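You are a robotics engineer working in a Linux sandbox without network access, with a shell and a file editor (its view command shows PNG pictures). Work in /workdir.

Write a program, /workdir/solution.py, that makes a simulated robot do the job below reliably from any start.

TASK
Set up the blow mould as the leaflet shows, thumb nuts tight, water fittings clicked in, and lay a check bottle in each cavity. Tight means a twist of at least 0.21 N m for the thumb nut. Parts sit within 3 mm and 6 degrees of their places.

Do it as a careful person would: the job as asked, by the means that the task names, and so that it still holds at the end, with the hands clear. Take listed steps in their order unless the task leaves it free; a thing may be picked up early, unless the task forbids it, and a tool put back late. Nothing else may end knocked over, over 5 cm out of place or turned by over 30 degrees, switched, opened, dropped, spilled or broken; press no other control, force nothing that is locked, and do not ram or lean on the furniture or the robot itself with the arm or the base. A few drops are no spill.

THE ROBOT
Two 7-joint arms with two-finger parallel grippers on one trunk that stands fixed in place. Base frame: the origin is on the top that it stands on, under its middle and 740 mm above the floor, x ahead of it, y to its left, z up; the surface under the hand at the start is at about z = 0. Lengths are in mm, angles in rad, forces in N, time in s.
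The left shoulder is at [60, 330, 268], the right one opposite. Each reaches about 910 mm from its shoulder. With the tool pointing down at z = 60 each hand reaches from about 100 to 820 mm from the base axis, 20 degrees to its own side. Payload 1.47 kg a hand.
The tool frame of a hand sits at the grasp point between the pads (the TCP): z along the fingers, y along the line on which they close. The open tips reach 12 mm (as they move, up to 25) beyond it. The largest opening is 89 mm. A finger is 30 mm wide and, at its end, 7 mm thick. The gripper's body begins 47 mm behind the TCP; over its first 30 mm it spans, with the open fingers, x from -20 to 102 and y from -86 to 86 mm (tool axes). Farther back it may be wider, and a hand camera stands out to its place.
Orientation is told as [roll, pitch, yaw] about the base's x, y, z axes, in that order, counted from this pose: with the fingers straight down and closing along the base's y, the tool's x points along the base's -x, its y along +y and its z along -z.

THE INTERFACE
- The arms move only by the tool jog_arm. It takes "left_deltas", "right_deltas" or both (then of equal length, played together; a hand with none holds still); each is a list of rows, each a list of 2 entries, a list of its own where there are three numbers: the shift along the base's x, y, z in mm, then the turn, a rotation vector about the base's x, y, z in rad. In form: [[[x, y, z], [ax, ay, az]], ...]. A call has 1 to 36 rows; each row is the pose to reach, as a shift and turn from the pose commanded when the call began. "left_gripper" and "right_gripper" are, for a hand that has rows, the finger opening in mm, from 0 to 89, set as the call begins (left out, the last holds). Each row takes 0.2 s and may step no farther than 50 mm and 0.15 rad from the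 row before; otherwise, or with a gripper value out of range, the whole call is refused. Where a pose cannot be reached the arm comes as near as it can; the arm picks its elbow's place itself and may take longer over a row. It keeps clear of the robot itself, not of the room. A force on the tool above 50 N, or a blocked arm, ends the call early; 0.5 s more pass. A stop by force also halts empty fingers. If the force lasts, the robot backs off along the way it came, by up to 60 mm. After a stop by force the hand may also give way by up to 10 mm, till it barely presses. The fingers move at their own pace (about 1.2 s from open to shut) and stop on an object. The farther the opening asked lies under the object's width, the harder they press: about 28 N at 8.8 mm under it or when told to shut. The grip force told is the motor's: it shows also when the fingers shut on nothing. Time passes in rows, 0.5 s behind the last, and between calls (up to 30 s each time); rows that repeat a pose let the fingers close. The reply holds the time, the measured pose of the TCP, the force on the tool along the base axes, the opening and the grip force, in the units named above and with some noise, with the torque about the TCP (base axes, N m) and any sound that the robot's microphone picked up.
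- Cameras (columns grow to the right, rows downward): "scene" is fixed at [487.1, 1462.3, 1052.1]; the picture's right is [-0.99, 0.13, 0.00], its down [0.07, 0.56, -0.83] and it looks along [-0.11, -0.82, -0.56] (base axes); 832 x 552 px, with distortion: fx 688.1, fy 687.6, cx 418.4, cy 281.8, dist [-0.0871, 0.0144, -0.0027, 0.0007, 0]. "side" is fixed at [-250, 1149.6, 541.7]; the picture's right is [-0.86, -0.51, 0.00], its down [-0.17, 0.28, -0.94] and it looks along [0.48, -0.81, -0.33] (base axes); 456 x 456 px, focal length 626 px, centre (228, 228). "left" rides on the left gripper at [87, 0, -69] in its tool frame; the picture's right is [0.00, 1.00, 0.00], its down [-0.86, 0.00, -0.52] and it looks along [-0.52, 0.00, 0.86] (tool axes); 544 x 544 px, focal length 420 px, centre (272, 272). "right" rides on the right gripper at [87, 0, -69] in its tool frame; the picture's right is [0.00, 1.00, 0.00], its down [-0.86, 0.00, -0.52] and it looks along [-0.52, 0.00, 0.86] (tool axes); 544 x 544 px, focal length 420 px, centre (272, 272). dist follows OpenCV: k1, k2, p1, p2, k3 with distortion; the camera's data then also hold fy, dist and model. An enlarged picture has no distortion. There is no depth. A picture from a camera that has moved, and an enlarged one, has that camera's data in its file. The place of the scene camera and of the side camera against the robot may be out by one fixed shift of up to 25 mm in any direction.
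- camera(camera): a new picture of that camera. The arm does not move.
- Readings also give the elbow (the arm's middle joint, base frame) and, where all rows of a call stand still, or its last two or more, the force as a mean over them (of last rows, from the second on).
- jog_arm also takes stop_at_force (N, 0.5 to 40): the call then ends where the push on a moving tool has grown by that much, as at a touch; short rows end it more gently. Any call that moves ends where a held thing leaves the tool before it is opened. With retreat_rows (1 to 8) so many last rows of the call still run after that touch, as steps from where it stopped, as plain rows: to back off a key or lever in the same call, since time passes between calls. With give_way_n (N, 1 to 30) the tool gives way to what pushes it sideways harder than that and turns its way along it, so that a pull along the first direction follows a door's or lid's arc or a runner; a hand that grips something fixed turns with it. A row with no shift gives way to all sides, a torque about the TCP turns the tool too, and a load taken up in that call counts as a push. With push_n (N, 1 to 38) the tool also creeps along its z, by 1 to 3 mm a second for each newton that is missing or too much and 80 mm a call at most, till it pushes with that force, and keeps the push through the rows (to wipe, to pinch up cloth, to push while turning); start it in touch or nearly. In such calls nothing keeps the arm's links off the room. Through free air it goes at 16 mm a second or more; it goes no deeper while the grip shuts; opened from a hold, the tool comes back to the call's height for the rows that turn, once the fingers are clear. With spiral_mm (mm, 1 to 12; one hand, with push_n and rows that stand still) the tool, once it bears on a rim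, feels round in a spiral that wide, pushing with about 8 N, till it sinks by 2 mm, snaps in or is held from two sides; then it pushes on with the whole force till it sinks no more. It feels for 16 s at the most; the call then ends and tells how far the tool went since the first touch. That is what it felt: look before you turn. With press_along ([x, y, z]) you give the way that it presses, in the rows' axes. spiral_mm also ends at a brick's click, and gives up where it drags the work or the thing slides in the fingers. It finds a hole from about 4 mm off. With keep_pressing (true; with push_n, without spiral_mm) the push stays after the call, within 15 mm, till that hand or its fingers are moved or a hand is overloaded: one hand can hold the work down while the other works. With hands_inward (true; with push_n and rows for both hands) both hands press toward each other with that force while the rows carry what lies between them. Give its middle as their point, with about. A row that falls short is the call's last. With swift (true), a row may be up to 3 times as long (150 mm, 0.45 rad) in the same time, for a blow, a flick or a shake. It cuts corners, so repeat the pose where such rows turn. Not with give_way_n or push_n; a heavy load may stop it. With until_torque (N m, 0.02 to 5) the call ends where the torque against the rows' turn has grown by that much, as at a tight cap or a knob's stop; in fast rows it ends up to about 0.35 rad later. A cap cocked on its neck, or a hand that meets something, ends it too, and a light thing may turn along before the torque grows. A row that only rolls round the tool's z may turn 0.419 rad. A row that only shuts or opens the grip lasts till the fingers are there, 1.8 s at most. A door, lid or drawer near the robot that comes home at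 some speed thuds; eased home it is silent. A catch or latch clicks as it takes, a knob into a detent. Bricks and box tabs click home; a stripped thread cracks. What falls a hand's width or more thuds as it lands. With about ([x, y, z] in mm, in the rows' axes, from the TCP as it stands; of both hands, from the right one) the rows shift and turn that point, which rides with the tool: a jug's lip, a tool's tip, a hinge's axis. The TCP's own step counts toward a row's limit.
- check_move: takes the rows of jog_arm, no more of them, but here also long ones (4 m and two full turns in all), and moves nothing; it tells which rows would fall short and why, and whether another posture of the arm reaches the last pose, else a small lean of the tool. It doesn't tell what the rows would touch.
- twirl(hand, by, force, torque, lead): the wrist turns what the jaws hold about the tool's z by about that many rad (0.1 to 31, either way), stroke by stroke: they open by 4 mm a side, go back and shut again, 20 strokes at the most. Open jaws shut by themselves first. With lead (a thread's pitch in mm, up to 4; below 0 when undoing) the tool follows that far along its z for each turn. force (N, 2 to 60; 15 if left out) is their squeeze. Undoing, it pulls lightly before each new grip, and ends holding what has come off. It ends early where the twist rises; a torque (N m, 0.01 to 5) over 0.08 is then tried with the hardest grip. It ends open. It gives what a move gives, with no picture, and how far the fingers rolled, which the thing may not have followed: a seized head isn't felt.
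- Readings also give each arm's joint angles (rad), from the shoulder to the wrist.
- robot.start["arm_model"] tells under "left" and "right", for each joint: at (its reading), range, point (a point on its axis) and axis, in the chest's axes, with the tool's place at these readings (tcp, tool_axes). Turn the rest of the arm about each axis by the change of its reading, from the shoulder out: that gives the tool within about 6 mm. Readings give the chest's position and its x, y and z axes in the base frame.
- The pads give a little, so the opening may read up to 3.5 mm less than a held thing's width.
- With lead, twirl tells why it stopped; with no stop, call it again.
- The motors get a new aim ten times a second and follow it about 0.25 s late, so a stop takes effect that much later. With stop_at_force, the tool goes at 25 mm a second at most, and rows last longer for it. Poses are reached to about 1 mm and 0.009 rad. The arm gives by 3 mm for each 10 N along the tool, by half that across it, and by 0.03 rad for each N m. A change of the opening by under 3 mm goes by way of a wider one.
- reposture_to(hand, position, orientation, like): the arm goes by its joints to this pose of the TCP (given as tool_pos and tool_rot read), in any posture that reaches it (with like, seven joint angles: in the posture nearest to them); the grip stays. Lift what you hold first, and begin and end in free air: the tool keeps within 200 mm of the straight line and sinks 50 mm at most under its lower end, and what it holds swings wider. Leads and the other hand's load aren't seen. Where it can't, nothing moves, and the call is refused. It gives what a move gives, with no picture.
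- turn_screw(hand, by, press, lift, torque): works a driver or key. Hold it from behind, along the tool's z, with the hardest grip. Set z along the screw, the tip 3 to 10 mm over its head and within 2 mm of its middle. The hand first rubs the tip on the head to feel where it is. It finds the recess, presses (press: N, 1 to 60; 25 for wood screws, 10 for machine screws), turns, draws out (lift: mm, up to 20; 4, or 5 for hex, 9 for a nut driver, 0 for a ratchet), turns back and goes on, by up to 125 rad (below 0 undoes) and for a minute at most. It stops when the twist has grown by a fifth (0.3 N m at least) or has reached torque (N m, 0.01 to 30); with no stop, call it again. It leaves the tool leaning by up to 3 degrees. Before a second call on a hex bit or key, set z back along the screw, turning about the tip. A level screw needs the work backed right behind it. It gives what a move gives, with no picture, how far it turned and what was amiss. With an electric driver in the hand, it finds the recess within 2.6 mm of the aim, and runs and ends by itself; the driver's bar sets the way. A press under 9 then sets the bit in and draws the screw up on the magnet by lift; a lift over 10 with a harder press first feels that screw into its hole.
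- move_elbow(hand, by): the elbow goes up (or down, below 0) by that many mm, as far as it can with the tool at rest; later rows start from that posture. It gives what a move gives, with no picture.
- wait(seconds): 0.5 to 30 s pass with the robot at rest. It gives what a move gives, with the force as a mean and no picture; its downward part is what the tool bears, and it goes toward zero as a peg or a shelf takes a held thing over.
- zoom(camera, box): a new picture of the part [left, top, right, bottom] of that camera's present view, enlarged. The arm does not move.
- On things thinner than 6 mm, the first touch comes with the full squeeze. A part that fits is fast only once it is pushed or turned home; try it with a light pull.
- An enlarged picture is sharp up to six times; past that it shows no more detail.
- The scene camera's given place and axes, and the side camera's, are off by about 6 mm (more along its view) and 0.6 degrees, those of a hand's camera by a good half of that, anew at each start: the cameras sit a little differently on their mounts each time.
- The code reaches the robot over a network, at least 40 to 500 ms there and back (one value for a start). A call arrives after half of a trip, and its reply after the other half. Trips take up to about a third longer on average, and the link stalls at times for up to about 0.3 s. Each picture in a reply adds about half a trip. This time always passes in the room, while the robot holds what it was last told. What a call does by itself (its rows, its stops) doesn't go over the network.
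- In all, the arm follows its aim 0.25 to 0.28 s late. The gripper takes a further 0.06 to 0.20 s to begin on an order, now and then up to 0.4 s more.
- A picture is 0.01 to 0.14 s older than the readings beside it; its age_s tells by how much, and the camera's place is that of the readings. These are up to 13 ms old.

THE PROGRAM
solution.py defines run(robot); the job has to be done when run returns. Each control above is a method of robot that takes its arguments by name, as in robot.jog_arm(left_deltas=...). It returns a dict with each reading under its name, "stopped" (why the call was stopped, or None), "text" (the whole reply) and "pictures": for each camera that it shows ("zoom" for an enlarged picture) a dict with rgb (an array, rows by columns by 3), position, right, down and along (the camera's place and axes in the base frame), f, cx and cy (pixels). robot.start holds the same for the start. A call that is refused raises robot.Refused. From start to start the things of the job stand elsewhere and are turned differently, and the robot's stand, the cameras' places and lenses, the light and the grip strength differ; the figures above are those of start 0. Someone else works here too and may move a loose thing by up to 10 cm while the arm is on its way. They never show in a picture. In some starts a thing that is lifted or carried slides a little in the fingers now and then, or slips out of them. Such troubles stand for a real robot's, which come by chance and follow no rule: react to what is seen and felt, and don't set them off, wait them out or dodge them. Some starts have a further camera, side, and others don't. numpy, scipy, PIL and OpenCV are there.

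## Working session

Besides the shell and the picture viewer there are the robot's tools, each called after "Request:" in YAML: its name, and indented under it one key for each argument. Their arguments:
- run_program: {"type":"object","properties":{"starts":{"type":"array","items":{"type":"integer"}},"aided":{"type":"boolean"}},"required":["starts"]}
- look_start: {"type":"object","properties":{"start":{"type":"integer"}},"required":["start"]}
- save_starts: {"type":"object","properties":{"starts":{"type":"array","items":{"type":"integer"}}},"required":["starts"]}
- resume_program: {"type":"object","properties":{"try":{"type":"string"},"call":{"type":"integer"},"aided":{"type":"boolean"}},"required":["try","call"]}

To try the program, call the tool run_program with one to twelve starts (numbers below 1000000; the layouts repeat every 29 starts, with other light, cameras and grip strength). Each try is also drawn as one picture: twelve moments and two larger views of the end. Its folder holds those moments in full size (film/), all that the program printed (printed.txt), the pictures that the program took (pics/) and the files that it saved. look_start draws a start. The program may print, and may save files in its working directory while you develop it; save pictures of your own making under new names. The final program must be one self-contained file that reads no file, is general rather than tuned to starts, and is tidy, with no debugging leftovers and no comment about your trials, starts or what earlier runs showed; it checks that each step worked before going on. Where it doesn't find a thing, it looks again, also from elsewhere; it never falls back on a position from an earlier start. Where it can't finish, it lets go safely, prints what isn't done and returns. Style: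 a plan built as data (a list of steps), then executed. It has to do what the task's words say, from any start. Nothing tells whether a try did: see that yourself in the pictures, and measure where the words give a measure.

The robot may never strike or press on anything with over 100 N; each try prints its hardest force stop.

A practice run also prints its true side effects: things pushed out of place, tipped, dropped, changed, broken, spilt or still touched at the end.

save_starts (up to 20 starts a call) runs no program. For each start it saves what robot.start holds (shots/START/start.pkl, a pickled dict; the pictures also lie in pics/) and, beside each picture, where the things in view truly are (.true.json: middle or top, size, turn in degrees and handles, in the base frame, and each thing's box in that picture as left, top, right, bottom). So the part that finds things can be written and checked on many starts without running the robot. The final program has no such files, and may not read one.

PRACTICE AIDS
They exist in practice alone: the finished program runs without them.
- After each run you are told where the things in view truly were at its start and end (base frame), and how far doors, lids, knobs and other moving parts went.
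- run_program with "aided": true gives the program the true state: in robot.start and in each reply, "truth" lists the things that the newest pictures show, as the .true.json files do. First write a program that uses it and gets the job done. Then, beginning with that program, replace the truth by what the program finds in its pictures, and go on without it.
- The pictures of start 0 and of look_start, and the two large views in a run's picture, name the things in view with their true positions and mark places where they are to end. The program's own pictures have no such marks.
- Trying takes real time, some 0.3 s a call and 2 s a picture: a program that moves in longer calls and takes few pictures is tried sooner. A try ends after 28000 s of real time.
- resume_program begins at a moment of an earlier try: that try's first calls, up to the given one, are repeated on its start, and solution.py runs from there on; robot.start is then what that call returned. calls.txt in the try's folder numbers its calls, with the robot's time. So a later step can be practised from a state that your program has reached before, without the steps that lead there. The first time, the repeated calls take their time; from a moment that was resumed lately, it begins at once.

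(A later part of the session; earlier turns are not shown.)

```bash
cd /workdir; cat dev/src/40_arm.py dev/src/50_rig.py
```

```text
# ---------------------------------------------------------------- the arms' build

HAND_DOWN = np.diag([-1.0, 1.0, -1.0])
CAMERA = frame((87, 0, -69), np.array([[0, 1, 0], [-0.8551, 0, -0.5185], [-0.5185, 0, 0.8551]]).T)
FOCAL, PIXELS = 420.0, 544
PAD_HALF_WIDTH, PAD_LENGTH, WIDEST = 15.5, 38.0, 89.0
SWIVELS = np.array([0, 0.5, -0.5, 1.0, -1.0, 1.5, -1.5])

# The links of the right arm with all joints at zero: joint, radius, and a path from the base's axis.
LINKS = ((1, 50, [(0, 0, 268), (0, 95, 268), (0, 85, 330), (0, 0, 430)]),
         (2, 47, [(0, 0, 460), (52, 0, 561)]),
         (3, 45, [(52, -75, 561), (-25, 0, 680)]),
         (4, 45, [(-25, 0, 720), (-25, -45, 830), (-25, -55, 903), (-25, 25, 903)]),
         (5, 40, [(-25, 0, 903), (-101, 0, 895), (-101, 0, 985)]))


def tip(gap):
    """How far the finger tips reach beyond the TCP."""
    return np.sqrt(55 ** 2 - (gap / 2 - 9) ** 2) - 30


@functools.cache
def fingers(gap):
    y, z = gap / 2, tip(gap)
    return Kind("fingers", Shape([box for s in SIDES for box in (
        Box((-PAD_HALF_WIDTH, PAD_HALF_WIDTH), (s * y, s * (y + 7)), (z - 40, z)),
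        Box((-8, 8), (s * y, s * (y + 12.5)), (z - 40, z - 8)),
        Box((-13, 13), (s * (y + 1), s * (y + 17)), (z - 54, z - 38)),
        Box((-13, 13), (s * (y + 17), s * (y + 30)), (z - 75, z - 48)),
        Box((-13, 13), (s * (y + 30), s * max(y + 43, 52)), (z - 85, z - 58)))], pitch=3.0))


PALM = Shape([Box((-20, 32), (-52, 52), (-100, -46)), Box((-35, 38), (-52, 52), (-155, -100)),
              Box((76, 112), (-13, 13), (-98, -65)), Box((38, 90), (-10, 10), (-128, -92)),
              Box((-56, -32), (-15, 15), (-118, -82))], pitch=8.0)
PALM_BALLS = np.array([(5, -25, -75, 31), (5, 25, -75, 31), (0, -20, -125, 39), (0, 20, -125, 39),
                       (94, 0, -82, 23), (60, 0, -108, 15), (-42, 0, -100, 20), (0, 0, -15, 22)], float)
COLUMNS = np.array([(60.0, 330.0, 0.0), (60.0, -330.0, 0.0)])
COLUMN_BALLS = np.array([(16, 0, 64, 64), (10, 0, 119, 57), (3, 0, 148, 66), (6, 0, 193, 59), (0, 0, 245, 60)])


def column_clearance(tools, gap):
    """How much nearer the robot would let a hand come to an arm's column, for a stack of poses."""
    y, z = gap / 2, tip(gap)
    half = np.array([(0, y - 2, z - 17, 31), (0, y + 32, z - 74, 21), (0, 58, -45, 19), (6, 20, -68, 45),
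                     (-21, 0, -107, 45), (107, 12, -82, 12), (-54, 15, -83, 12), (0, 0, -200, 40)])
    hand = np.vstack([half, half * (1, -1, 1, 1)])
    apart = apply(tools, hand[:, :3])[:, :, None, None] - (COLUMNS[:, None] + COLUMN_BALLS[:, :3])
    return (norm(apart, axis=-1) - hand[:, 3, None, None] - COLUMN_BALLS[:, 3]).min((1, 2, 3))


def off_columns(tools, reach):
    """A level direction away from the arms' columns that fades out at reach mm from them."""
    away = (tools[..., None, :3, 3] - COLUMNS) * (1, 1, 0)
    return (unit(away) * np.clip((reach - norm(away, axis=-1, keepdims=True)) / 80, 0, 1)).sum(-2)


def joint_line(a, b, pitch):
    """Evenly spaced postures from one to another, no more than pitch apart."""
    return np.linspace(a, b, 2 + int(abs(np.subtract(a, b) / pitch).max()))


class Arm:
    """Kinematics for stacks of joint angles."""

    def __init__(self, start, hand):
        model = start["arm_model"][hand]
        chest = np.array(start["chest position"])
        self.limits, self.points, self.axes = np.array(model["range"]), model["point"] + chest, unit(model["axis"])
        self.tool = frame(model["tcp"] + chest, turn(rotvec(np.transpose(model["tool_axes"]))))
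        links, self.tool = self.links(-np.array(model["at"]))
        self.points, self.axes = self.joints(links)
        self.base = self.points[0] * (1, 1, 0)
        self.mirror = np.where(np.arange(7) % 2, 1, np.sign(self.axes[0, 2]))
        balls = [(joint, radius, a + t * (np.subtract(b, a))) for joint, radius, path in LINKS
                 for a, b in zip(path, path[1:]) for t in steps(0, 1, 45 / norm(np.subtract(b, a)))]
        self.ball_joints = np.array([b[0] for b in balls] + [6] * len(PALM_BALLS))
        self.ball_radii = np.array([b[1] for b in balls] + list(PALM_BALLS[:, 3]))
        self.ball_points = np.vstack([self.base + np.array([b[2] for b in balls]) * (1, self.mirror[0], 1),
                                      apply(self.tool, PALM_BALLS[:, :3])])
        apart = self.ball_joints - self.ball_joints[:, None]
        self.ball_pairs = np.nonzero((apart >= 3) | ((apart == 2) & (self.ball_joints[:, None] == 4)))

    def links(self, q):
        """How each link is moved from where it is with all joints at zero, and the tool's pose."""
        moves = np.zeros((*q.shape, 4, 4))
        spins = turn((q[..., None] * self.axes).reshape(-1, 3)).reshape(*q.shape, 3, 3)
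        moves[..., :3, :3], moves[..., 3, 3] = spins, 1
        moves[..., :3, 3] = self.points - (spins @ self.points[..., None])[..., 0]
        for i in range(1, 7):
            moves[..., i, :, :] = moves[..., i - 1, :, :] @ moves[..., i, :, :]
        return moves, moves[..., 6, :, :] @ self.tool

    def joints(self, links):
        spins = links[..., :3, :3]
        return (spins @ self.points[..., None])[..., 0] + links[..., :3, 3], (spins @ self.axes[..., None])[..., 0]

    def pose(self, q):
        return self.links(q)[1]

    def balls(self, q):
        """The centres of the balls that stand for the arm and the hand."""
        links = self.links(q)[0][..., self.ball_joints, :, :]
        return (links[..., :3, :3] @ self.ball_points[..., None])[..., 0] + links[..., :3, 3]

    def own_clearance(self, balls):
        a, b = self.ball_pairs
        return (norm(balls[..., a, :] - balls[..., b, :], axis=-1) - self.ball_radii[a] - self.ball_radii[b]).min(-1)

    def solve(self, poses, q):
        """Joint angles for the poses, found from q with its third angle kept, and which of them are usable."""
        q, free = q.copy(), [0, 1, 3, 4, 5, 6]
        active = np.arange(len(q))
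        for _ in range(30):
            links, tools = self.links(q[active])
            miss = np.hstack([(poses[active, :3, 3] - tools[:, :3, 3]) / 300,
                              rotvec(poses[active, :3, :3] @ tools[:, :3, :3].transpose(0, 2, 1))])
            points, axes = self.joints(links)
            rows = np.concatenate([np.cross(axes, tools[:, None, :3, 3] - points) / 300, axes], -1)[:, free]
            step = np.linalg.solve(rows @ rows.transpose(0, 2, 1) + 1e-3 * np.eye(6), rows @ miss[..., None])[..., 0]
            q[active[:, None], free] += step / np.maximum(1, abs(step).max(1, keepdims=True) / 0.5)
            active = active[norm(miss, axis=1) > 2e-3]
            if not len(active):
                break
        q[:, [0, 4, 6]] = (q[:, [0, 4, 6]] + np.pi) % (2 * np.pi) - np.pi
        usable = ((q > self.limits[:, 0] + 0.06) & (q < self.limits[:, 1] - 0.06)).all(1) & (q[:, 3] > 0.6)
        usable[active] = False
        return q, usable

    def seeds(self, poses, swivel):
        """Joint angles from which to solve: elbow up, the arm turned toward the wrist."""
        wrist = poses[:, :3, 3] - 247 * poses[:, :3, 2] - self.base
        azimuth = np.arctan2(wrist[:, 1], wrist[:, 0])
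        q = np.tile([0, -0.1, swivel, 1.9, 0, 1.3, 0], (len(poses), 1))
        q[:, 0] = azimuth - swivel
        left = rotvec(self.pose(q * self.mirror)[:, :3, :3].transpose(0, 2, 1) @ poses[:, :3, :3])
        q[:, 6] = left[:, 2]
        return q * self.mirror
# ---------------------------------------------------------------- the room and the robot in it

WALL = 770.0
CRUISE = 75.0       # on its way the hand stays above this height, and so above any loose part


def way_out(tools):
    """The direction, in the plane of the pads, that leads up and away from the arms' columns."""
    way, closing = Z + off_columns(tools, 170), tools[..., :3, 1]
    return unit(way - (way * closing).sum(-1, keepdims=True) * closing)


class Room:
    """The bench and the things on it, as far as they are known."""

    def __init__(self, arms):
        self.things = [Thing(ARM_COLUMN, frame(arm.base)) for arm in arms] + [Thing(POLE, frame())]

    def all_of(self, *kinds):
        return [thing for thing in self.things if thing.kind in kinds]

    def besides(self, *some):
        return [thing for thing in self.things if thing not in some]

    def distance(self, points, ignore=(), reach=20.0, bench=True):
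        """How far each point is from the nearest thing, up to reach."""
        flat = points.reshape(-1, 3)
        x, y, z = columns = flat.T.copy()
        d = np.minimum(np.minimum(z if bench else reach, WALL - x), reach)
        least, most = columns.min(1, initial=np.inf), columns.max(1, initial=-np.inf)
        for thing in self.besides(*ignore):
            corners, margin = apply(thing.pose, thing.shape.corners), reach + thing.kind.berth
            low, high = corners.min(0) - margin, corners.max(0) + margin
            if (least < high).all() and (most > low).all():
                near = np.flatnonzero((z < high[2]) & (y > low[1]) & (y < high[1]) & (x > low[0]) & (x < high[0]))
                to_thing = thing.shape.bulk_distance(apply(inv(thing.pose), flat[near]))
                d[near] = np.minimum(d[near], to_thing - thing.kind.berth)
        return d.reshape(points.shape[:-1])

    def lift_to_stand(self, thing):
        """How far a level thing must be raised to stand on what is under it; 0 if nothing is near."""
        skin = apply(thing.pose, thing.shape.skin)
        foot, lifts = skin[skin[:, 2] < skin[:, 2].min() + 0.3], steps(-3, 3, 0.1)
        foot = 0.8 * foot + 0.2 * foot.mean(0)
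        ignore = [thing, *(other for other in self.things if other.kind.berth)]
        sunk = self.distance(foot + lifts[:, None, None] * Z, ignore).min(1) < -0.05
        return lifts[sunk.argmin()] if sunk[0] and not sunk[-1] else 0.0

    def touch(self, thing):
        """The gap between a thing and the rest, below zero where they overlap."""
        skin = apply(thing.pose, thing.shape.skin)
        near = [other for other in self.besides(thing)
                if norm(other.middle - thing.middle) < other.shape.radius + thing.shape.radius + 10]
        return min([skin[:, 2].min()] + [o.shape.distance(apply(inv(o.pose), skin)).min() for o in near])


class Rig:
    """The robot. One hand works at a time while the other is parked."""

    def __init__(self, robot):
        self.robot, self.reading = robot, robot.start
        self.arms = {hand: Arm(robot.start, hand) for hand in HANDS}
        self.aims = {hand: self.tool(hand) for hand in HANDS}
        self.cameras = {hand: Camera(inv(self.tool(hand)) @ given_pose(robot.start["pictures"][hand]), np.eye(4))
                        for hand in HANDS}
        self.room = Room(self.arms.values())
        self.parking = {hand: self.arms[hand].mirror * (-0.7 * side, -0.2, 2.1 * side, 1.4, 0, 1.6, 0)
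                        for hand, side in zip(HANDS, SIDES)}
        self.parked, self.hand = set(), HANDS[0]
        self.held, self.grasp, self.held_gap, self.has_snapped = None, None, 0.0, False

    # ---- readings

    def tool(self, hand=None):
        hand = hand or self.hand
        axes = Rotation.from_euler("xyz", self.reading[f"{hand}_tool_rot"]).as_matrix() @ HAND_DOWN
        return frame(self.reading[f"{hand}_tool_pos"], axes)

    def joints(self, hand=None):
        return np.array(self.reading[f"{hand or self.hand}_joint angles"])

    @property
    def gap(self):
        return self.reading[f"{self.hand}_finger_gap"]

    @property
    def is_gripping(self):
        return self.gap > 3 and self.reading[f"{self.hand}_finger_force"] > 8

    @property
    def aim(self):
        return self.aims[self.hand]

    # ---- single calls

    def command(self, name, aim, **arguments):
        """Make a call that should leave the working hand at aim."""
        try:
            self.reading = getattr(self.robot, name)(**arguments)
        except self.robot.Refused as refusal:
            raise Trouble(f"{name} was refused: {refusal}") from refusal
        fell_short = self.reading["stopped"] or "out of reach" in self.reading["text"]
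        self.aims[self.hand] = self.tool() if fell_short or aim is None else aim
        self.has_snapped |= "snap" in self.reading["text"]
        if self.held:
            self.held.pose = self.tool() @ inv(self.grasp)
            if self.gap < self.held_gap - 4:
                thing, self.held = self.held, None
                raise Trouble(f"the {thing.kind.name} slipped out of the fingers")
        return self.reading

    def rows(self, poses):
        return {f"{self.hand}_deltas": [[(pose - self.aim)[:3, 3].tolist(),
                                         rotvec(pose[:3, :3] @ self.aim[:3, :3].T).tolist()] for pose in poses]}

    def line_to(self, pose, pace):
        shift, spin = (pose - self.aim)[:3, 3], rotvec(pose[:3, :3] @ self.aim[:3, :3].T)
        count = int(np.clip(np.ceil(max(norm(shift) / pace, norm(spin) / 0.12)), 1, 36))
        return [between(self.aim, pose, k / count) for k in range(1, count + 1)]

    def jog(self, poses, **options):
        return self.command("jog_arm", poses[-1], **self.rows(poses), **options)

    def glide(self, pose, pace=25.0, **options):
        """Move in a straight line by pace mm a row. Tells whether the move ran to its end."""
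        start, way = self.aim, (pose - self.aim)[:3, 3]
        reply = self.jog(self.line_to(pose, pace), **options)
        if "on the row's line" in reply["text"]:
            self.aims[self.hand] = between(start, pose, (self.tool() - start)[:3, 3] @ way / (way @ way + 1e-9))
        return not reply["stopped"] and "out of reach" not in reply["text"]

    def can_glide(self, pose):
        return "fall short" not in self.robot.check_move(**self.rows(self.line_to(pose, 25)))["text"]

    def lean(self, shift):
        """Shift the aim a little, and give the force on the tool once it stands."""
        return np.array(self.jog([shifted(self.aim, shift)] * 4)[f"{self.hand}_mean force"])

    def roll(self, by, about):
        """Turn the hand, clockwise from above, about the vertical through a point."""
        self.jog([turned(self.aim, -Z * t, about) for t in np.sign(by) * steps(0, abs(by), 0.14)])

    def roll_room(self):
        """How far the wrist can turn clockwise."""
        arm = self.arms[self.hand]
        return arm.limits[6, 1] - self.joints()[6] * (arm.axes[6] @ arm.tool[:3, 2])

    def feel_round(self):
        """Search in a spiral for the way down, and then lift the tool until it bears no more."""
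        self.command("jog_arm", None, **self.rows([self.aim] * 2), push_n=9, spiral_mm=3.5, press_along=[0, 0, -1])
        low = self.tool()[2, 3]
        for _ in range(8):
            if self.tool()[2, 3] < low + 1.8:
                self.lean(1.3 * Z)
        self.aims[self.hand] = self.tool()

    def jaws(self, gap):
        self.jog([self.aim], **{f"{self.hand}_gripper": float(np.clip(gap, 0, WIDEST))})

    def take(self, thing, grip):
        """Note that the jaws have shut on a thing, and so have centred and squared it."""
        slide = (inv(thing.pose @ grip) @ self.tool())[:3, 3] * (1, 0, 1) - Y * self.cameras[self.hand].aside
        self.held, self.grasp, self.held_gap, self.has_snapped = thing, grip @ frame(slide), self.gap, False

    def view(self, point=None, half=None):
        """A picture from the working hand, enlarged to half mm around a point if one is given."""
        camera = self.cameras[self.hand]
        if point is None:
            picture = self.robot.camera(camera=self.hand)["pictures"][self.hand]
        else:
            p = apply(inv(self.tool() @ camera.mount @ camera.correction), point)
            size = int(np.clip(2 * FOCAL * half / p[2], PIXELS / 6, PIXELS))
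            corner = np.clip(PIXELS / 2 + FOCAL * p[:2] / p[2] - size / 2, 0, PIXELS - size).astype(int)
            picture = self.robot.zoom(camera=self.hand, box=[*corner.tolist(), *(corner + size).tolist()])
            picture = picture["pictures"]["zoom"]
        balls = [ball for hand, arm in self.arms.items()
                 for ball, joint in zip(zip(arm.balls(self.joints(hand)), arm.ball_radii), arm.ball_joints)
                 if joint < 4 or hand != self.hand]
        return View(picture, camera, fingers(round(self.gap)), balls)

    # ---- short moves

    def approach(self, pose, way, last, force=4.0):
        """Come to a pose against a direction, carefully over the last mm. Tells whether nothing was in the way."""
        if not self.glide(shifted(pose, way * last), 5, stop_at_force=force):
            return False
        offset = self.trim()
        self.glide(shifted(pose, offset), 2.5, stop_at_force=force)
        return norm((self.tool() - pose)[:3, 3]) < 2.5

    def trim(self):
        """Aim off by part of the error with which the tool stands. Gives that offset."""
        offset = 0.6 * (self.aim - self.tool())[:3, 3]
        if norm(offset) < 0.3:
            return 0 * offset
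        self.glide(shifted(self.aim, offset))
        return offset

    def rise(self):
        """Draw the hand, with what it holds, up to where it can travel."""
        for _ in range(4):
            lowest, way = apply(self.tool(), self.load())[:, 2].min(), way_out(self.aim)
            if lowest > CRUISE - 3:
                return
            if not self.glide(shifted(self.aim, way * (CRUISE - lowest) / way[2]), 5, stop_at_force=15):
                break
        raise Trouble("the hand does not come up freely")

    def is_caught(self):
        """Whether the held thing withstands a light pull."""
        self.glide(self.tool())
        caught = any(self.lean(1.3 * Z)[2] < -3.5 for _ in range(5))
        self.glide(self.tool())
        return caught

    # ---- clearances

    def arm_clearance(self, hand, q):
        """The room that the links have, for a stack of postures, with the other arm parked."""
        arm, other = self.arms[hand], HANDS[hand == "left"]
        balls, outer = arm.balls(q), (arm.ball_joints >= 3) & (arm.ball_joints <= 5)
        to_room = self.room.distance(balls[:, outer], reach=75) - arm.ball_radii[outer]
        parked = self.arms[other].balls(self.parking[other])
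        to_other = norm(balls[:, :, None] - parked, axis=-1) - arm.ball_radii[:, None] - arm.ball_radii
        return np.minimum.reduce([arm.own_clearance(balls), to_room.min(1) - 5, to_other.min((1, 2)) - 15])

    def hand_clearance(self, poses, gap, ignore=(), reach=20.0):
        """The room that the hand has, for a stack of poses."""
        to_fingers = self.room.distance(apply(poses, fingers(round(gap)).shape.skin), ignore, reach)
        to_palm = self.room.distance(apply(poses, PALM.skin), ignore, reach + 3) - 3
        return np.minimum.reduce([to_fingers.min(1), to_palm.min(1), column_clearance(poses, gap)])

    def postures(self, hand, *stations):
        """For each run through the stations (stacks of poses): the posture at the first, and a cost of the run."""
        arm, count = self.arms[hand], len(stations[0])
        best, costs = np.zeros((count, 7)), np.full(count, np.inf)
        for swivel in SWIVELS:
            wanted = np.flatnonzero(costs > abs(swivel))
            q, first = arm.seeds(stations[0][wanted], swivel), None
            cost = np.full(len(wanted), abs(swivel))
            for poses in stations:
                last, (q, usable) = q, arm.solve(poses[wanted], q)
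                usable &= first is None or abs(q - last).max(1) < 1.0
                room = np.full(len(q), -np.inf)
                room[usable] = self.arm_clearance(hand, q[usable])
                to_stop = np.minimum(q - arm.limits[:, 0], arm.limits[:, 1] - q).min(1)
                cost += np.where(room < 2, np.inf, np.maximum(0, 1 - room / 25))
                cost += 2 * np.maximum(0, 0.3 - to_stop) + np.maximum(0, 1.0 - q[:, 3])
                first = q if first is None else first
            better = cost < costs[wanted]
            best[wanted[better]], costs[wanted[better]] = first[better], cost[better]
        return best, costs

    # ---- travelling

    def load(self):
        """Points of the working hand and of what it holds, in the tool's frame."""
        points = [fingers(round(self.gap)).shape.skin[::3], PALM.skin]
        if self.held:
            points.append(apply(inv(self.grasp), self.held.shape.skin))
        return np.vstack(points)

    def leeway(self, q):
        tools = self.arms[self.hand].pose(q)
        points = apply(tools, self.load())
        return np.minimum.reduce([self.room.distance(points, [self.held], 25).min(1), column_clearance(tools, self.gap),
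                                  points[..., 2].min(1) - CRUISE + 15, self.arm_clearance(self.hand, q) + 5])

    def escapes(self, q):
        """A posture, and others like it with the tool drawn up, or up and out."""
        arm = self.arms[self.hand]
        tool = arm.pose(q)
        shifts = [lift * way for lift in (25, 60, 110, 180, 260) for way in (Z, Z + X, Z + off_columns(tool, 260))]
        raised, usable = arm.solve(np.array([shifted(tool, shift) for shift in shifts]), np.tile(q, (len(shifts), 1)))
        return list(dict.fromkeys(map(tuple, [q, *raised[usable & (abs(raised - q) < 1.5).all(1)]])))

    def route(self, goal):
        """Postures from here to the goal, by as short a way as will do, between which the joints may move evenly."""
        @functools.cache
        def leeway(a, b):
            return self.leeway(joint_line(a, b, 0.06)).min()

        outs, ins = self.escapes(self.joints()), self.escapes(goal)
        middle = (self.joints() + goal) / 2
        detours = [(), *([(middle[0], -0.2, middle[2], elbow, 0, elbow - 0.2, middle[6])] for elbow in (1.7, 2.2))]
        ways = [list(dict.fromkeys([outs[0], a, *detour, b, ins[0]])) for a in outs for b in ins for detour in detours]
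        ways.sort(key=lambda way: (0.2 + norm(np.diff(way, axis=0), axis=1)).sum())
        at_ends = self.leeway(np.array([outs[0], ins[0]])).min()
        for needed, way in itertools.product((15, 7), ways):
            legs = list(zip(way, way[1:]))
            if all(leeway(a, b) > min(needed, at_ends - 2) for a, b in legs[-1:] + legs):
                return [q for a, b in legs for q in joint_line(a, b, [1.1] * 6 + [7])[1:]]
        raise Trouble("the arm finds no clear way")

    def reach(self, poses, costs, hands=HANDS):
        """Bring a hand to the best of some poses that it can get to."""
        options = []
        for hand in hands:
            postures, strain = self.postures(hand, poses)
            total = costs + 0.5 * strain + 0.08 * abs(postures - self.joints(hand)).max(1) + 0.5 * (hand != self.hand)
            options += [(total[i], hand, postures[i], poses[i]) for i in np.flatnonzero(np.isfinite(total))]
        for _, hand, posture, pose in sorted(options, key=lambda option: option[0])[:6]:
            with contextlib.suppress(Trouble):
                return self.travel(hand, posture, pose)
        raise Trouble("no hand gets there")

    def travel(self, hand, goal, pose):
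        """Bring a hand to a posture, with its tool at a pose, after parking the other."""
        other = HANDS[hand == "left"]
        if other not in self.parked:
            self.hand = other
            self.follow(self.route(self.parking[other]))
            self.parked.add(other)
        self.hand = hand
        self.parked.discard(hand)
        self.follow(self.route(goal), pose)

    def follow(self, route, last_pose=None):
        for q in route:
            pose = last_pose if q is route[-1] and last_pose is not None else self.arms[self.hand].pose(q)
            angles = Rotation.from_matrix(pose[:3, :3] @ HAND_DOWN).as_euler("xyz")
            reply = self.command("reposture_to", pose, hand=self.hand, position=pose[:3, 3].tolist(),
                                 orientation=angles.tolist(), like=q.tolist())
            if reply["stopped"]:
                raise Trouble(f"the arm was stopped on its way: {reply['stopped']}")
```

```bash
cd /workdir; cat dev/src/60_look.py dev/src/70_grasp.py
```

```text
# ---------------------------------------------------------------- looking about

def looking_poses(point, distances, leans, yaws):
    """Tool poses whose camera looks at a point, leaning from the vertical by each of the leans."""
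    poses = []
    for distance, lean, yaw in itertools.product(distances, leans, yaws):
        camera = frame(axes=turn(Z * yaw) @ turn(Y * (0.545 - lean)) @ HAND_DOWN) @ frame(axes=CAMERA[:3, :3])
        poses.append(shifted(camera, point - distance * camera[:3, 2]) @ inv(CAMERA))
    return np.array(poses)


class Eyes:
    """Finds things with the hand cameras and keeps the room up to date."""

    def __init__(self, rig):
        self.rig, self.room, self.bench, self.mould = rig, rig.room, None, None
        self.doubts = []
        self.mould_for = {}     # the mould's pose by each arm's own measure

    def go_look(self, poses, costs, hands=HANDS):
        """Bring a hand to the best of some looking poses, and open its fingers out of the picture."""
        rig = self.rig
        clear = (rig.hand_clearance(poses, WIDEST) > 14) & (apply(poses, PALM.skin)[..., 2].min(1) > CRUISE + 60)
        rig.reach(poses, np.where(clear, costs, np.inf), hands)
        if rig.gap < WIDEST - 3:
            rig.jaws(WIDEST)

    def look_at(self, point, half, earlier=(), hands=HANDS, distance=320, lean=0.55, ignore=()):
        """A picture of half mm around a point, from a side that the earlier views did not have."""
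        poses = looking_poses(point, [distance], (0.25, 0.545, 0.8), circle(12))
        eyes = (poses @ CAMERA)[:, :3, 3]
        marks = point + np.vstack([8 * sphere(8), ring(0 * Z, 20, 12)[:, :3]])
        marks = marks[self.room.distance(marks, ignore) > 0]
        seen = in_sight(np.tile(marks, (len(eyes), 1)), np.repeat(eyes, len(marks), 0), self.room.besides(*ignore))
        costs = 0.3 * (~seen).reshape(len(eyes), -1).sum(1) + 1.5 * abs(np.arccos(unit(eyes - point)[:, 2]) - lean)
        for view in earlier:
            costs += 3 * np.maximum(0, 0.8 - np.arccos(np.clip(unit(eyes - point) @ unit(view.eye - point), -1, 1)))
        self.go_look(poses, costs, hands)
        return self.rig.view(point, half)

    def look_down(self, x, y, height=500.0, yaw=0.0):
        """A wide picture of the bench around a spot."""
        leans, yaws = (0, 0.2, 0.4), yaw + np.array([0, 0.3, -0.3, 0.7, -0.7, 1.5, -1.5, np.pi])
        costs = np.add.outer(4 * np.array(leans), 1.5 * abs(yaws - yaw)).ravel()
        self.go_look(looking_poses(np.array([x, y, 0.0]), [height], leans, yaws), costs,
                     [HANDS[y < 0]] if self.mould is None else HANDS)
        return self.rig.view()

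    def fit_flat(self, kind, pose, views, span):
        """How well, and at what level pose within span mm of a guess, a large thing suits the views."""
        others = [thing for thing in self.room.things if thing.kind is not kind or kind is BAR]
        near = [shifted(turned(pose, Z * t, pose[:3, 3]), shift) for t in (-0.04, 0, 0.04)
                for shift in grid(*[steps(-span, span, 4)] * 2, [0])]
        pose = scan(kind.shape, pose, np.array(near), views, 2.5, others)
        pose = refine(kind.shape, pose, views, ON_LEVEL, others, (6, 4, 3))
        return agreement(kind.shape, pose, views, others, 2.5), pose

    def find_flat(self, overview, kind, height, level=0.0):
        """Add the large flat thing whose top, at that height, shows in the overview as a grey oblong."""
        top = kind.shape.solids[0]
        for spot in overview.oblongs(*(top.high - top.low)[:2], height, self.room.all_of(MOULD, TRAY, BAR)):
            fits = [self.fit_flat(kind, spot @ frame(Z * level, turn(Z * yaw)), overview.views, 24)
                    for yaw in ((0,) if kind is BAR else (0, np.pi))]
            score, pose = max(fits, key=lambda fit: fit[0])
            if score > 0.55:
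                self.room.things.append(Thing(kind, pose))
                return self.room.things[-1]
        return None

    def calibrate(self, wide_views):
        """Fit the mounts of both cameras, and the mould's pose, to pictures of the mould."""
        spots = ((0, 100, 0.25), (-40, 0, 0.8), (40, -60, 0.545), (0, 0, 0.25), (-30, 60, 0.545), (0, -90, 0.545))
        for hand, side in zip(HANDS[::-1], SIDES[::-1]):
            views, wide = [], [view for view in wide_views if view.camera is self.rig.cameras[hand]]
            for x, y, lean in spots:
                point = apply(self.mould.pose, (x, side * y, MOULD_TOP + 10))
                views.append(self.look_at(point, 200, views, [hand], distance=260, lean=lean))
                pose = adjust_camera(MOULD.shape, self.mould.pose, views + wide) if len(views) > 2 else None
                if pose is not None and sum(agreement(MOULD.shape, pose, [view]) > 0.5 for view in views) > 2:
                    self.mould_for[hand] = pose
                    self.rig.cameras[hand].aside = np.median([jaws_aside(view) for view in views + wide])
                    break
            else:
                raise Trouble(f"the {hand} camera's pictures of the mould do not agree")
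        self.mould.pose = between(*self.mould_for.values())

    def survey(self):
        """Find the mould, calibrate the cameras on it, and find everything else."""
        views = [self.look_down(290, y) for y in (-130, 130)]
        for view in views:
            view.camera.tint = bench_tint([view])
        for more in ((), (-380, 380), (0,)):
            views += [self.look_down(330, y) for y in more]
            self.mould = self.find_flat(Overview(views), MOULD, MOULD_TOP)
            if self.mould:
                break
        else:
            raise Trouble("the mould is not to be seen")
        middle = self.mould.pose[1, 3]
        views += [self.look_down(310, middle + y) for y in (500, 250, 0, -250, -500)]
        for camera in self.rig.cameras.values():
            camera.tint = bench_tint([view for view in views if view.camera is camera])
        behind = frame(self.mould.pose[:3, 3] + 260 * X, LEAFLET_LEAN)
        leaflet = Thing(LEAFLET, self.fit_flat(LEAFLET, behind, views, 40)[1])
        self.room.things.append(leaflet)
        self.calibrate(views)
        leaflet.pose = self.fit_flat(LEAFLET, leaflet.pose, views, 12)[1]
        self.bench = Overview(views).bench()
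        self.gather(views)
        self.search()

    def missing(self):
        return [kind for kind in (*SMALL_KINDS, BAR) if len(self.room.all_of(kind)) < kind.count]

    def search(self, near=None):
        """Look over the bench, first near a point, until no part is missing. In the end the doubtful ones count."""
        ys = self.mould.pose[1, 3] + np.array([500, 250, 0, -250, -500])
        rounds = [[(310, y, 500, 0) for y in ys],
                  [(x, y, 400, yaw) for x, yaw in ((170, 1.5), (470, -1.5)) for y in ys]]
        if near is not None:
            rounds.insert(0, [(np.clip(near[0], 200, 450), near[1] + y, 450, 0) for y in (-70, 70)])
        for spots in rounds:
            views = []
            for spot in spots if self.missing() else ():
                with contextlib.suppress(Trouble):
                    views.append(self.look_down(*spot))
            if views:
                self.forget_moved(views)
                self.gather(views)
        for thing in sorted(self.doubts, key=lambda doubt: -doubt.merit):
            if thing.kind in self.missing() and self.room.touch(thing) > -3:
                self.room.things.append(thing)
        self.doubts = []

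    def forget_moved(self, views):
        """Take those loose things out of the room that the views no longer show in their places."""
        for thing in self.room.all_of(*SMALL_KINDS, BAR, TRAY):
            others, marks = self.room.besides(thing), apply(thing.pose, thing.shape.skin[::5])
            clear = [view for view in views if view.sees(marks, others).mean() > 0.6
                     and not robot_mask(view)[view.silhouette([thing])].any()]
            if clear and not thing.placed and agreement(thing.shape, thing.pose, clear, others, 1.2) < 0.25:
                self.room.things.remove(thing)

    def find_again(self, thing):
        """Look for a thing where it last was, and then farther off."""
        self.room.things.remove(thing)
        last = thing.middle
        if self.room.touch(thing) > 5:
            last = self.resting_point(last + np.outer(np.arange(0, last[2], 2), -Z))
        found = self.check_lead([thing.kind], last)
        if found:
            found.rechecked = norm(found.middle - thing.middle) < 3
        self.search(last)

    def inspect(self, kinds, point):
        """Look at a point from two or three sides, and tell what is there."""
        radius, views, thing = max(kind.shape.radius for kind in kinds), [], None
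        for lean in (0.55, 0.55, 0.25):
            aim = thing.middle if thing else point
            views.append(self.look_at(aim, 28 + radius, views, [self.rig.hand] if views else HANDS, lean=lean))
            if len(views) > 1:
                thing = identify(kinds, point, views, self.room)
                if thing and thing.merit > CERTAIN and thing.is_level:
                    break
        return thing

    def check_lead(self, kinds, point):
        """Add the thing that is at a point to the room, or keep it in mind if it is doubtful."""
        with contextlib.suppress(Trouble):
            thing = self.inspect(kinds, point)
            if thing and thing.merit > LIKELY:
                self.room.things.append(thing)
                return thing
            self.doubts += [thing] if thing else []
        return None

    def gather_flat(self, views):
        """Find the tray with its bottles, and the bars on their rest."""
        overview = Overview(views)
        tray = not self.room.all_of(TRAY) and self.find_flat(overview, TRAY, 18)
        while BAR in self.missing() and self.find_flat(overview, BAR, 20, level=16):
            bars = [bar for bar in self.room.all_of(BAR) if not bar.placed]
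            if len(bars) == BAR.count and not self.room.all_of(BAR_REST):
                rest = frame((bars[0].middle + bars[1].middle) * (0.5, 0.5, 0), bars[0].pose[:3, :3])
                rest = refine(BAR_REST.shape, rest, views, ON_LEVEL, bars, (5, 3, 2))
                self.room.things.append(Thing(BAR_REST, rest))
        for y in (-40, 40):
            if tray and BOTTLE in self.missing():
                self.check_lead([BOTTLE], apply(tray.pose, (73, y, 42)))

    def gather(self, views):
        """Inspect what the views show besides the known things, until no part is missing."""
        self.gather_flat(views)
        masks = [unexplained(view, self.room, self.bench) for view in views]
        for cue in masks[0]:
            duds = []
            while len(duds) < 5:
                kinds = [kind for kind in self.missing() if cue in (kind.colour.replace("clear", "grey"), "sharp")]
                leads = [(area, self.aim_point(view, pixel)) for view, mask in zip(views, masks)
                         for area, pixel in blobs(view, mask[cue]) if kinds and area > 30]
                leads = [lead for lead in leads if all(norm(lead[1] - dud) > 20 for dud in duds)]
                if not leads:
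                    break
                point = max(leads, key=lambda lead: lead[0])[1]
                thing = self.check_lead(kinds, point)
                if thing is None:
                    duds.append(point)
                    continue
                for view, mask in zip(views, masks):
                    covered = view.silhouette([thing], 5)
                    for layer in mask.values():
                        layer &= ~covered

    def resting_point(self, points):
        """The first of some falling points at which a small thing would lie on what is there."""
        below = points - Z * 17
        return points[np.argmax(self.room.distance(below, self.room.all_of(ARM_COLUMN, POLE, LEAFLET)) < 0)]

    def aim_point(self, view, pixel):
        return self.resting_point(view.on_level(np.tile(pixel, (40, 1)), np.linspace(100, 0, 40)[:, None]))

    # ---- close looks from where the hand is

    def slid(self, thing, views, span):
        """The pose that suits the views best of those to which a thing may have slid by up to span mm."""
        shifts = grid(*[steps(-span, span, 1)] * 2, [0])
        near = shifted(np.tile(thing.pose, (len(shifts), 1, 1)), shifts)
        return scan(thing.shape, thing.pose, near, views, 0.7, self.room.besides(thing))

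    def sight(self, thing, span):
        """The thing as one picture shows it within span mm of where it is taken to be, with its merit."""
        view, others = self.rig.view(thing.middle, thing.shape.radius + span + 8), self.room.besides(thing)
        fits = [refine(thing.shape, pose, [view], ON_LEVEL, others, (1.6, 1.0, 0.6, 0.4))
                for pose in (thing.pose, self.slid(thing, [view], span))]
        scores = [agreement(thing.shape, pose, [view], others, 0.5) for pose in fits]
        better = int(scores[1] > scores[0] + 0.03)
        return Thing(thing.kind, fits[better], (view,), scores[better])

    def measure(self, thing, views=()):
        """Fit a thing, near where it is taken to be, to pictures from two sides. Gives how well they agree."""
        views, others = list(views), self.room.besides(thing)
        while len(views) < 2:
            views.append(self.look_at(thing.middle, thing.shape.radius + 14, views,
                                      [self.rig.hand] if views else HANDS, distance=240, ignore=[thing]))
        guesses = [thing.pose, shifted(thing.pose, 4 * Z), shifted(thing.pose, 9 * Z), self.slid(thing, views, 14)]
        fits = [refine(thing.shape, pose, views, ANYHOW, others) for pose in guesses]
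        scores = [agreement(thing.shape, pose, views, others, 0.5) - 0.03 * (i > 0) for i, pose in enumerate(fits)]
        thing.pose = fits[np.argmax(scores)]
        return max(scores)

    def check_grasp(self):
        """Measure how the held thing sits in the fingers.

        A slide along the line of sight hardly shows, so it is believed only on strong evidence.
        """
        rig, thing, shape = self.rig, self.rig.held, self.rig.held.shape
        view, others = rig.view(thing.middle, shape.radius + 14), self.room.besides(thing)
        gripped, closing = view.tool @ inv(rig.grasp), view.tool[:3, 1]
        middle, pads = apply(gripped, shape.middle), apply(view.tool, Z * (tip(rig.gap) - 6))
        ray = unit(np.cross(closing, np.cross(middle - view.eye, closing)))
        axes = np.column_stack([np.cross(closing, ray), closing, ray])
        slides = grid(steps(-14, 14, 0.7), [0], (-6, 0, 6)) @ axes.T
        near = np.vstack([shifted(np.tile(turned(gripped, closing * t, pads), (len(slides), 1, 1)), slides)
                          for t in steps(-0.3, 0.3, 0.06)])
        scanned = scan(shape, gripped, near, [view], 0.6, others)
        scanned = shifted(scanned, ray * ((middle - apply(scanned, shape.middle)) @ ray))
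        freedom = np.kron(np.eye(2), axes) @ np.diag([1.0, 0.5, 0, 0.004, 0.05, 0.004])
        fits = []
        for pose in (gripped, *(shifted(scanned, ray * depth) for depth in steps(-8, 8, 2))):
            pose = refine(shape, pose, [view], freedom, others, (1.6, 1.0, 0.6, 0.4, 0.3))
            across, _, along = abs((apply(pose, shape.middle) - middle) @ axes)
            doubt = 0.04 * bool(fits) + 0.005 * across + along * (0.035 if across < 1.5 else 0.01)
            fits.append((agreement(shape, pose, [view], others) - doubt, pose))
        score, pose = max(fits, key=lambda fit: fit[0])
        if score < 0.35:
            raise Trouble(f"the {thing.kind.name} does not sit in the fingers as it should")
        rig.grasp = inv(pose) @ view.tool
        thing.pose = rig.tool() @ inv(rig.grasp)

    def mould_error(self, point):
        """The correction that a picture from here gives for places on the mould near a point."""
        view, others = self.rig.view(point, 90), self.room.besides(self.mould)
        known = self.mould_for[self.rig.hand]
        pose = refine(MOULD.shape, known, [view], ON_LEVEL / 8, others, (1.6, 1.0, 0.6, 0.4))
        is_sound = norm(apply(pose @ inv(known), point) - point) < 2.5 and agreement(
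            MOULD.shape, pose, [view], others) > 0.4
        return (pose if is_sound else known) @ inv(self.mould.pose)
# ---------------------------------------------------------------- planning how to move a thing

DEPTHS = (4, 5.5, 7, 9, 11, 14, 17, 20, 24, 29)     # how far the finger tips reach onto a thing
OFFSETS = (0, 5, -5, 9, -9, 12, -12)                # how far the pads stand aside
STEEPEST = 1.62

Grip = namedtuple("Grip", "cost pose width")                # the tool's pose in the thing's frame
Stop = namedtuple("Stop", "cost place opening posture")     # the thing's pose at one end of a move
Move = namedtuple("Move", "cost hand grip start end")


@functools.cache
def grips(kind):
    """Every way to hold a kind. The cost grows as the hold gets shorter, shallower or more lopsided."""
    found = []
    for hold, pitch in itertools.product(kind.holds, np.arange(24) * np.pi / 12):
        z = turn(hold.axis * pitch) @ -Z
        axes = np.column_stack([np.cross(hold.axis, z), hold.axis, z])
        patch, middle = hold.patch @ axes, kind.shape.middle @ axes
        for depth, offset in itertools.product(DEPTHS, OFFSETS):
            front = patch[:, 2].min() + depth
            reached = patch[(patch[:, 2] < front - 0.5) & (patch[:, 2] > front - PAD_LENGTH)]
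            origin = np.array([reached[:, 0].mean() + offset, 0, front - tip(hold.width)])
            touched = reached[abs(reached[:, 0] - origin[0]) < PAD_HALF_WIDTH - 2]
            if len(touched) > 5:
                centre = touched.mean(0)
                cost = 3 / norm(touched.std(0)) + 3 / (front - centre[2]) + 0.02 * norm(centre - middle)
                found.append(Grip(cost + 0.04 * abs(offset), frame(axes @ origin, axes), hold.width))
    return found


def fits_in_hand(kind, grip):
    skin = apply(inv(grip.pose), kind.shape.skin)
    return fingers(round(grip.width)).shape.bulk_distance(skin).min() > -0.7 and PALM.bulk_distance(skin).min() > 4


def is_axial(grip):
    return grip.pose[2, 2] < -0.999 and norm(grip.pose[:2, 3]) < 0.1


def hover_over(tools, places, kind):
    """The tool poses, on the way out, at which the hand and what it holds are high enough to travel."""
    hand = np.vstack([fingers(20).shape.corners, PALM.corners])
    lowest = np.minimum(apply(tools, hand)[..., 2].min(-1), apply(places, kind.shape.corners)[..., 2].min(-1))
    way = way_out(tools)
    return shifted(tools, way * (np.maximum(CRUISE - lowest, 25) / way[..., 2])[..., None])


def tilt_cost(tools):
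    tilt = np.arccos(np.clip(-tools[..., 2, 2], -1, 1))
    return np.where((tilt < STEEPEST) & (abs(tools[..., 2, 1]) < 0.8), 1.1 * tilt + abs(tools[..., 2, 1]), np.inf)


def squared(thing):
    """A thing's pose, with a round one turned about its axis so that its y axis is level."""
    if not thing.kind.is_round:
        return thing.pose
    z = thing.pose[:3, 2]
    y = unit(np.cross(z, X) if abs(z[2]) > 0.997 else np.cross(Z, z))
    return frame(thing.pose[:3, 3], np.column_stack([np.cross(y, z), y, z]))


class Planner:
    """Chooses the hand, the grip and the postures with which a thing goes from one place to another."""

    def __init__(self, rig, eyes):
        self.rig, self.room, self.eyes = rig, rig.room, eyes
        self.failed = []        # the hands and tool poses that did not work

    def elbow_room(self, thing, grip, places, spares):
        """For each place: a cost for how tight it is for the hand, and the best opening of the jaws."""
        tools = places @ grip.pose
        costs, openings = tilt_cost(tools), np.zeros(len(tools))
        left = np.flatnonzero(np.isfinite(costs) & (apply(tools, PALM.corners)[..., 2].min(1) > 4))
        shut = self.rig.hand_clearance(tools[left], grip.width, [thing], 7) if len(left) else np.zeros(0)
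        left, shut, room = left[shut > 0.8], shut[shut > 0.8], np.zeros(len(tools))
        for spare in spares if len(left) else ():
            way = np.array([shifted(tools[left], way_out(tools[left]) * d) for d in (0, 14, 35, 70)])
            clear = self.rig.hand_clearance(way.reshape(-1, 4, 4), grip.width + 2 * spare, [thing], 7)
            clear = np.minimum(clear.reshape(len(way), -1).min(0), np.minimum(shut, spare))
            better = clear > room[left]
            room[left[better]], openings[left[better]] = clear[better], grip.width + 2 * spare
        return np.where(room > 0.8, costs + np.maximum(0, 6 - room) ** 2 / 16, np.inf), openings

    def best_stop(self, hand, thing, grip, places, costs, openings):
        usable = np.flatnonzero(np.isfinite(costs))
        tools = places[usable] @ grip.pose
        postures, strain = self.rig.postures(hand, hover_over(tools, places[usable], thing.kind), tools)
        total = costs[usable] + strain + 0.08 * abs(postures - self.rig.joints(hand)).max(1)
        for other_hand, tool in self.failed:
            alike = norm(rotvec(tools[:, :3, :3] @ tool[:3, :3].T), axis=1) < 0.35
            total += 2.5 * (other_hand == hand) * (alike & (norm(tools[:, :3, 3] - tool[:3, 3], axis=1) < 20))
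        i = total.argmin()
        return Stop(total[i], places[usable[i]], openings[usable[i]], postures[i])

    def roomy_grips(self, thing, starts, ends, axial):
        """The grips, good ones first, for which the hand has room at both ends of a move."""
        choice = [grip for grip in grips(thing.kind) if is_axial(grip) or not axial]
        poses = np.array([grip.pose for grip in choice])[:, None]
        bounds = [grip.cost for grip in choice] + tilt_cost(starts @ poses).min(1) + tilt_cost(ends @ poses).min(1)
        for grip in (choice[i] for i in bounds.argsort() if np.isfinite(bounds[i])):
            at_start = self.elbow_room(thing, grip, starts, (7, 4.5, 3))
            if np.isfinite(at_start[0].min()) and fits_in_hand(thing.kind, grip):
                at_end = self.elbow_room(thing, grip, ends, (5, 3))
                if np.isfinite(at_end[0].min()):
                    yield grip.cost + at_start[0].min() + at_end[0].min(), grip, at_start, at_end

    def direct(self, thing, ends, axial=False):
        """The best move that takes a thing to one of some poses, if there is one."""
        starts, moves = squared(thing) @ np.array(thing.kind.likes), []
        options = self.roomy_grips(thing, starts, ends, axial)
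        for round_ in range(8):
            batch = sorted(itertools.islice(options, 24), key=lambda option: option[0])
            for cost, grip, at_start, at_end in batch:
                if moves and cost > min(moves)[0] - 0.5:
                    break
                for hand in HANDS:
                    start = self.best_stop(hand, thing, grip, starts, *at_start)
                    end = np.isfinite(start.cost) and self.best_stop(hand, thing, grip, ends, *at_end)
                    if end and np.isfinite(end.cost):
                        total = grip.cost + start.cost + end.cost + 0.3 * (hand != self.rig.hand)
                        moves.append(Move(total + 1e-9 * len(moves), hand, grip, start, end))
            if not batch or (moves and min(moves).cost < 5 + round_):
                break
        return min(moves, default=None)

    def free_spots(self, thing):
        """A few spots on the bench that have much room around them and suit both arms."""
        low, high = self.eyes.bench
        spots = grid(steps(140, 520, 20), steps(low[1] + 120, high[1] - 120, 20), [10])
        room = self.room.distance(spots, [thing], thing.shape.radius + 90, bench=False) - thing.shape.radius
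        reaches = np.array([norm(spots - arm.base, axis=1) for arm in self.rig.arms.values()])
        merits = room - 0.15 * abs(reaches.min(0) - 390) - 0.1 * np.maximum(0, reaches.max(0) - 680)
        merits -= 0.04 * norm(spots - thing.middle, axis=1) + 1000 * (room < 12)
        for _ in range(3):
            best = spots[merits.argmax()]
            merits[norm(spots - best, axis=1) < 150] = -np.inf
            yield best * (1, 1, 0)

    def resting_places(self, thing):
        """For each way to rest that is no worse than the present one, and each free spot: the poses there."""
        kind = thing.kind
        tilt = angle(thing.pose[:3, :3] @ kind.rests[0], Z)
        ledges = apply(self.eyes.mould.pose, grid([75, -55], [125, -125], [MOULD_TOP]))
        for up in kind.rests:
            gain, is_usual = tilt - angle(up, kind.rests[0]), up is kind.rests[0]
            rolls = kind.likes[::12] if kind.is_round and abs(up[2]) < 1 else kind.likes[:1]
            poses = np.array([frame(axes=turn(Z * yaw) @ turn(swing(up, Z))) @ roll
                              for yaw in circle(12) + np.pi / 12 for roll in rolls])
            centred = -apply(poses, kind.shape.middle[None])[:, 0] * (1, 1, 0)
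            poses = shifted(poses, centred - np.outer(apply(poses, kind.shape.corners)[..., 2].min(1), Z))
            if is_usual or gain > -0.4:
                yield from (shifted(poses, spot) for spot in self.free_spots(thing))
            if not is_usual and gain > 1:     # the mould's edge leaves room for a hand that lies level
                yield from (shifted(poses, spot) for spot in ledges)

    def by_way_of_bench(self, thing):
        """A move that sets a thing down where and how it is easier to take."""
        for places in self.resting_places(thing):
            move = self.direct(thing, places)
            if move:
                return move
        raise Trouble(f"no hand gets hold of the {thing.kind.name}")
```

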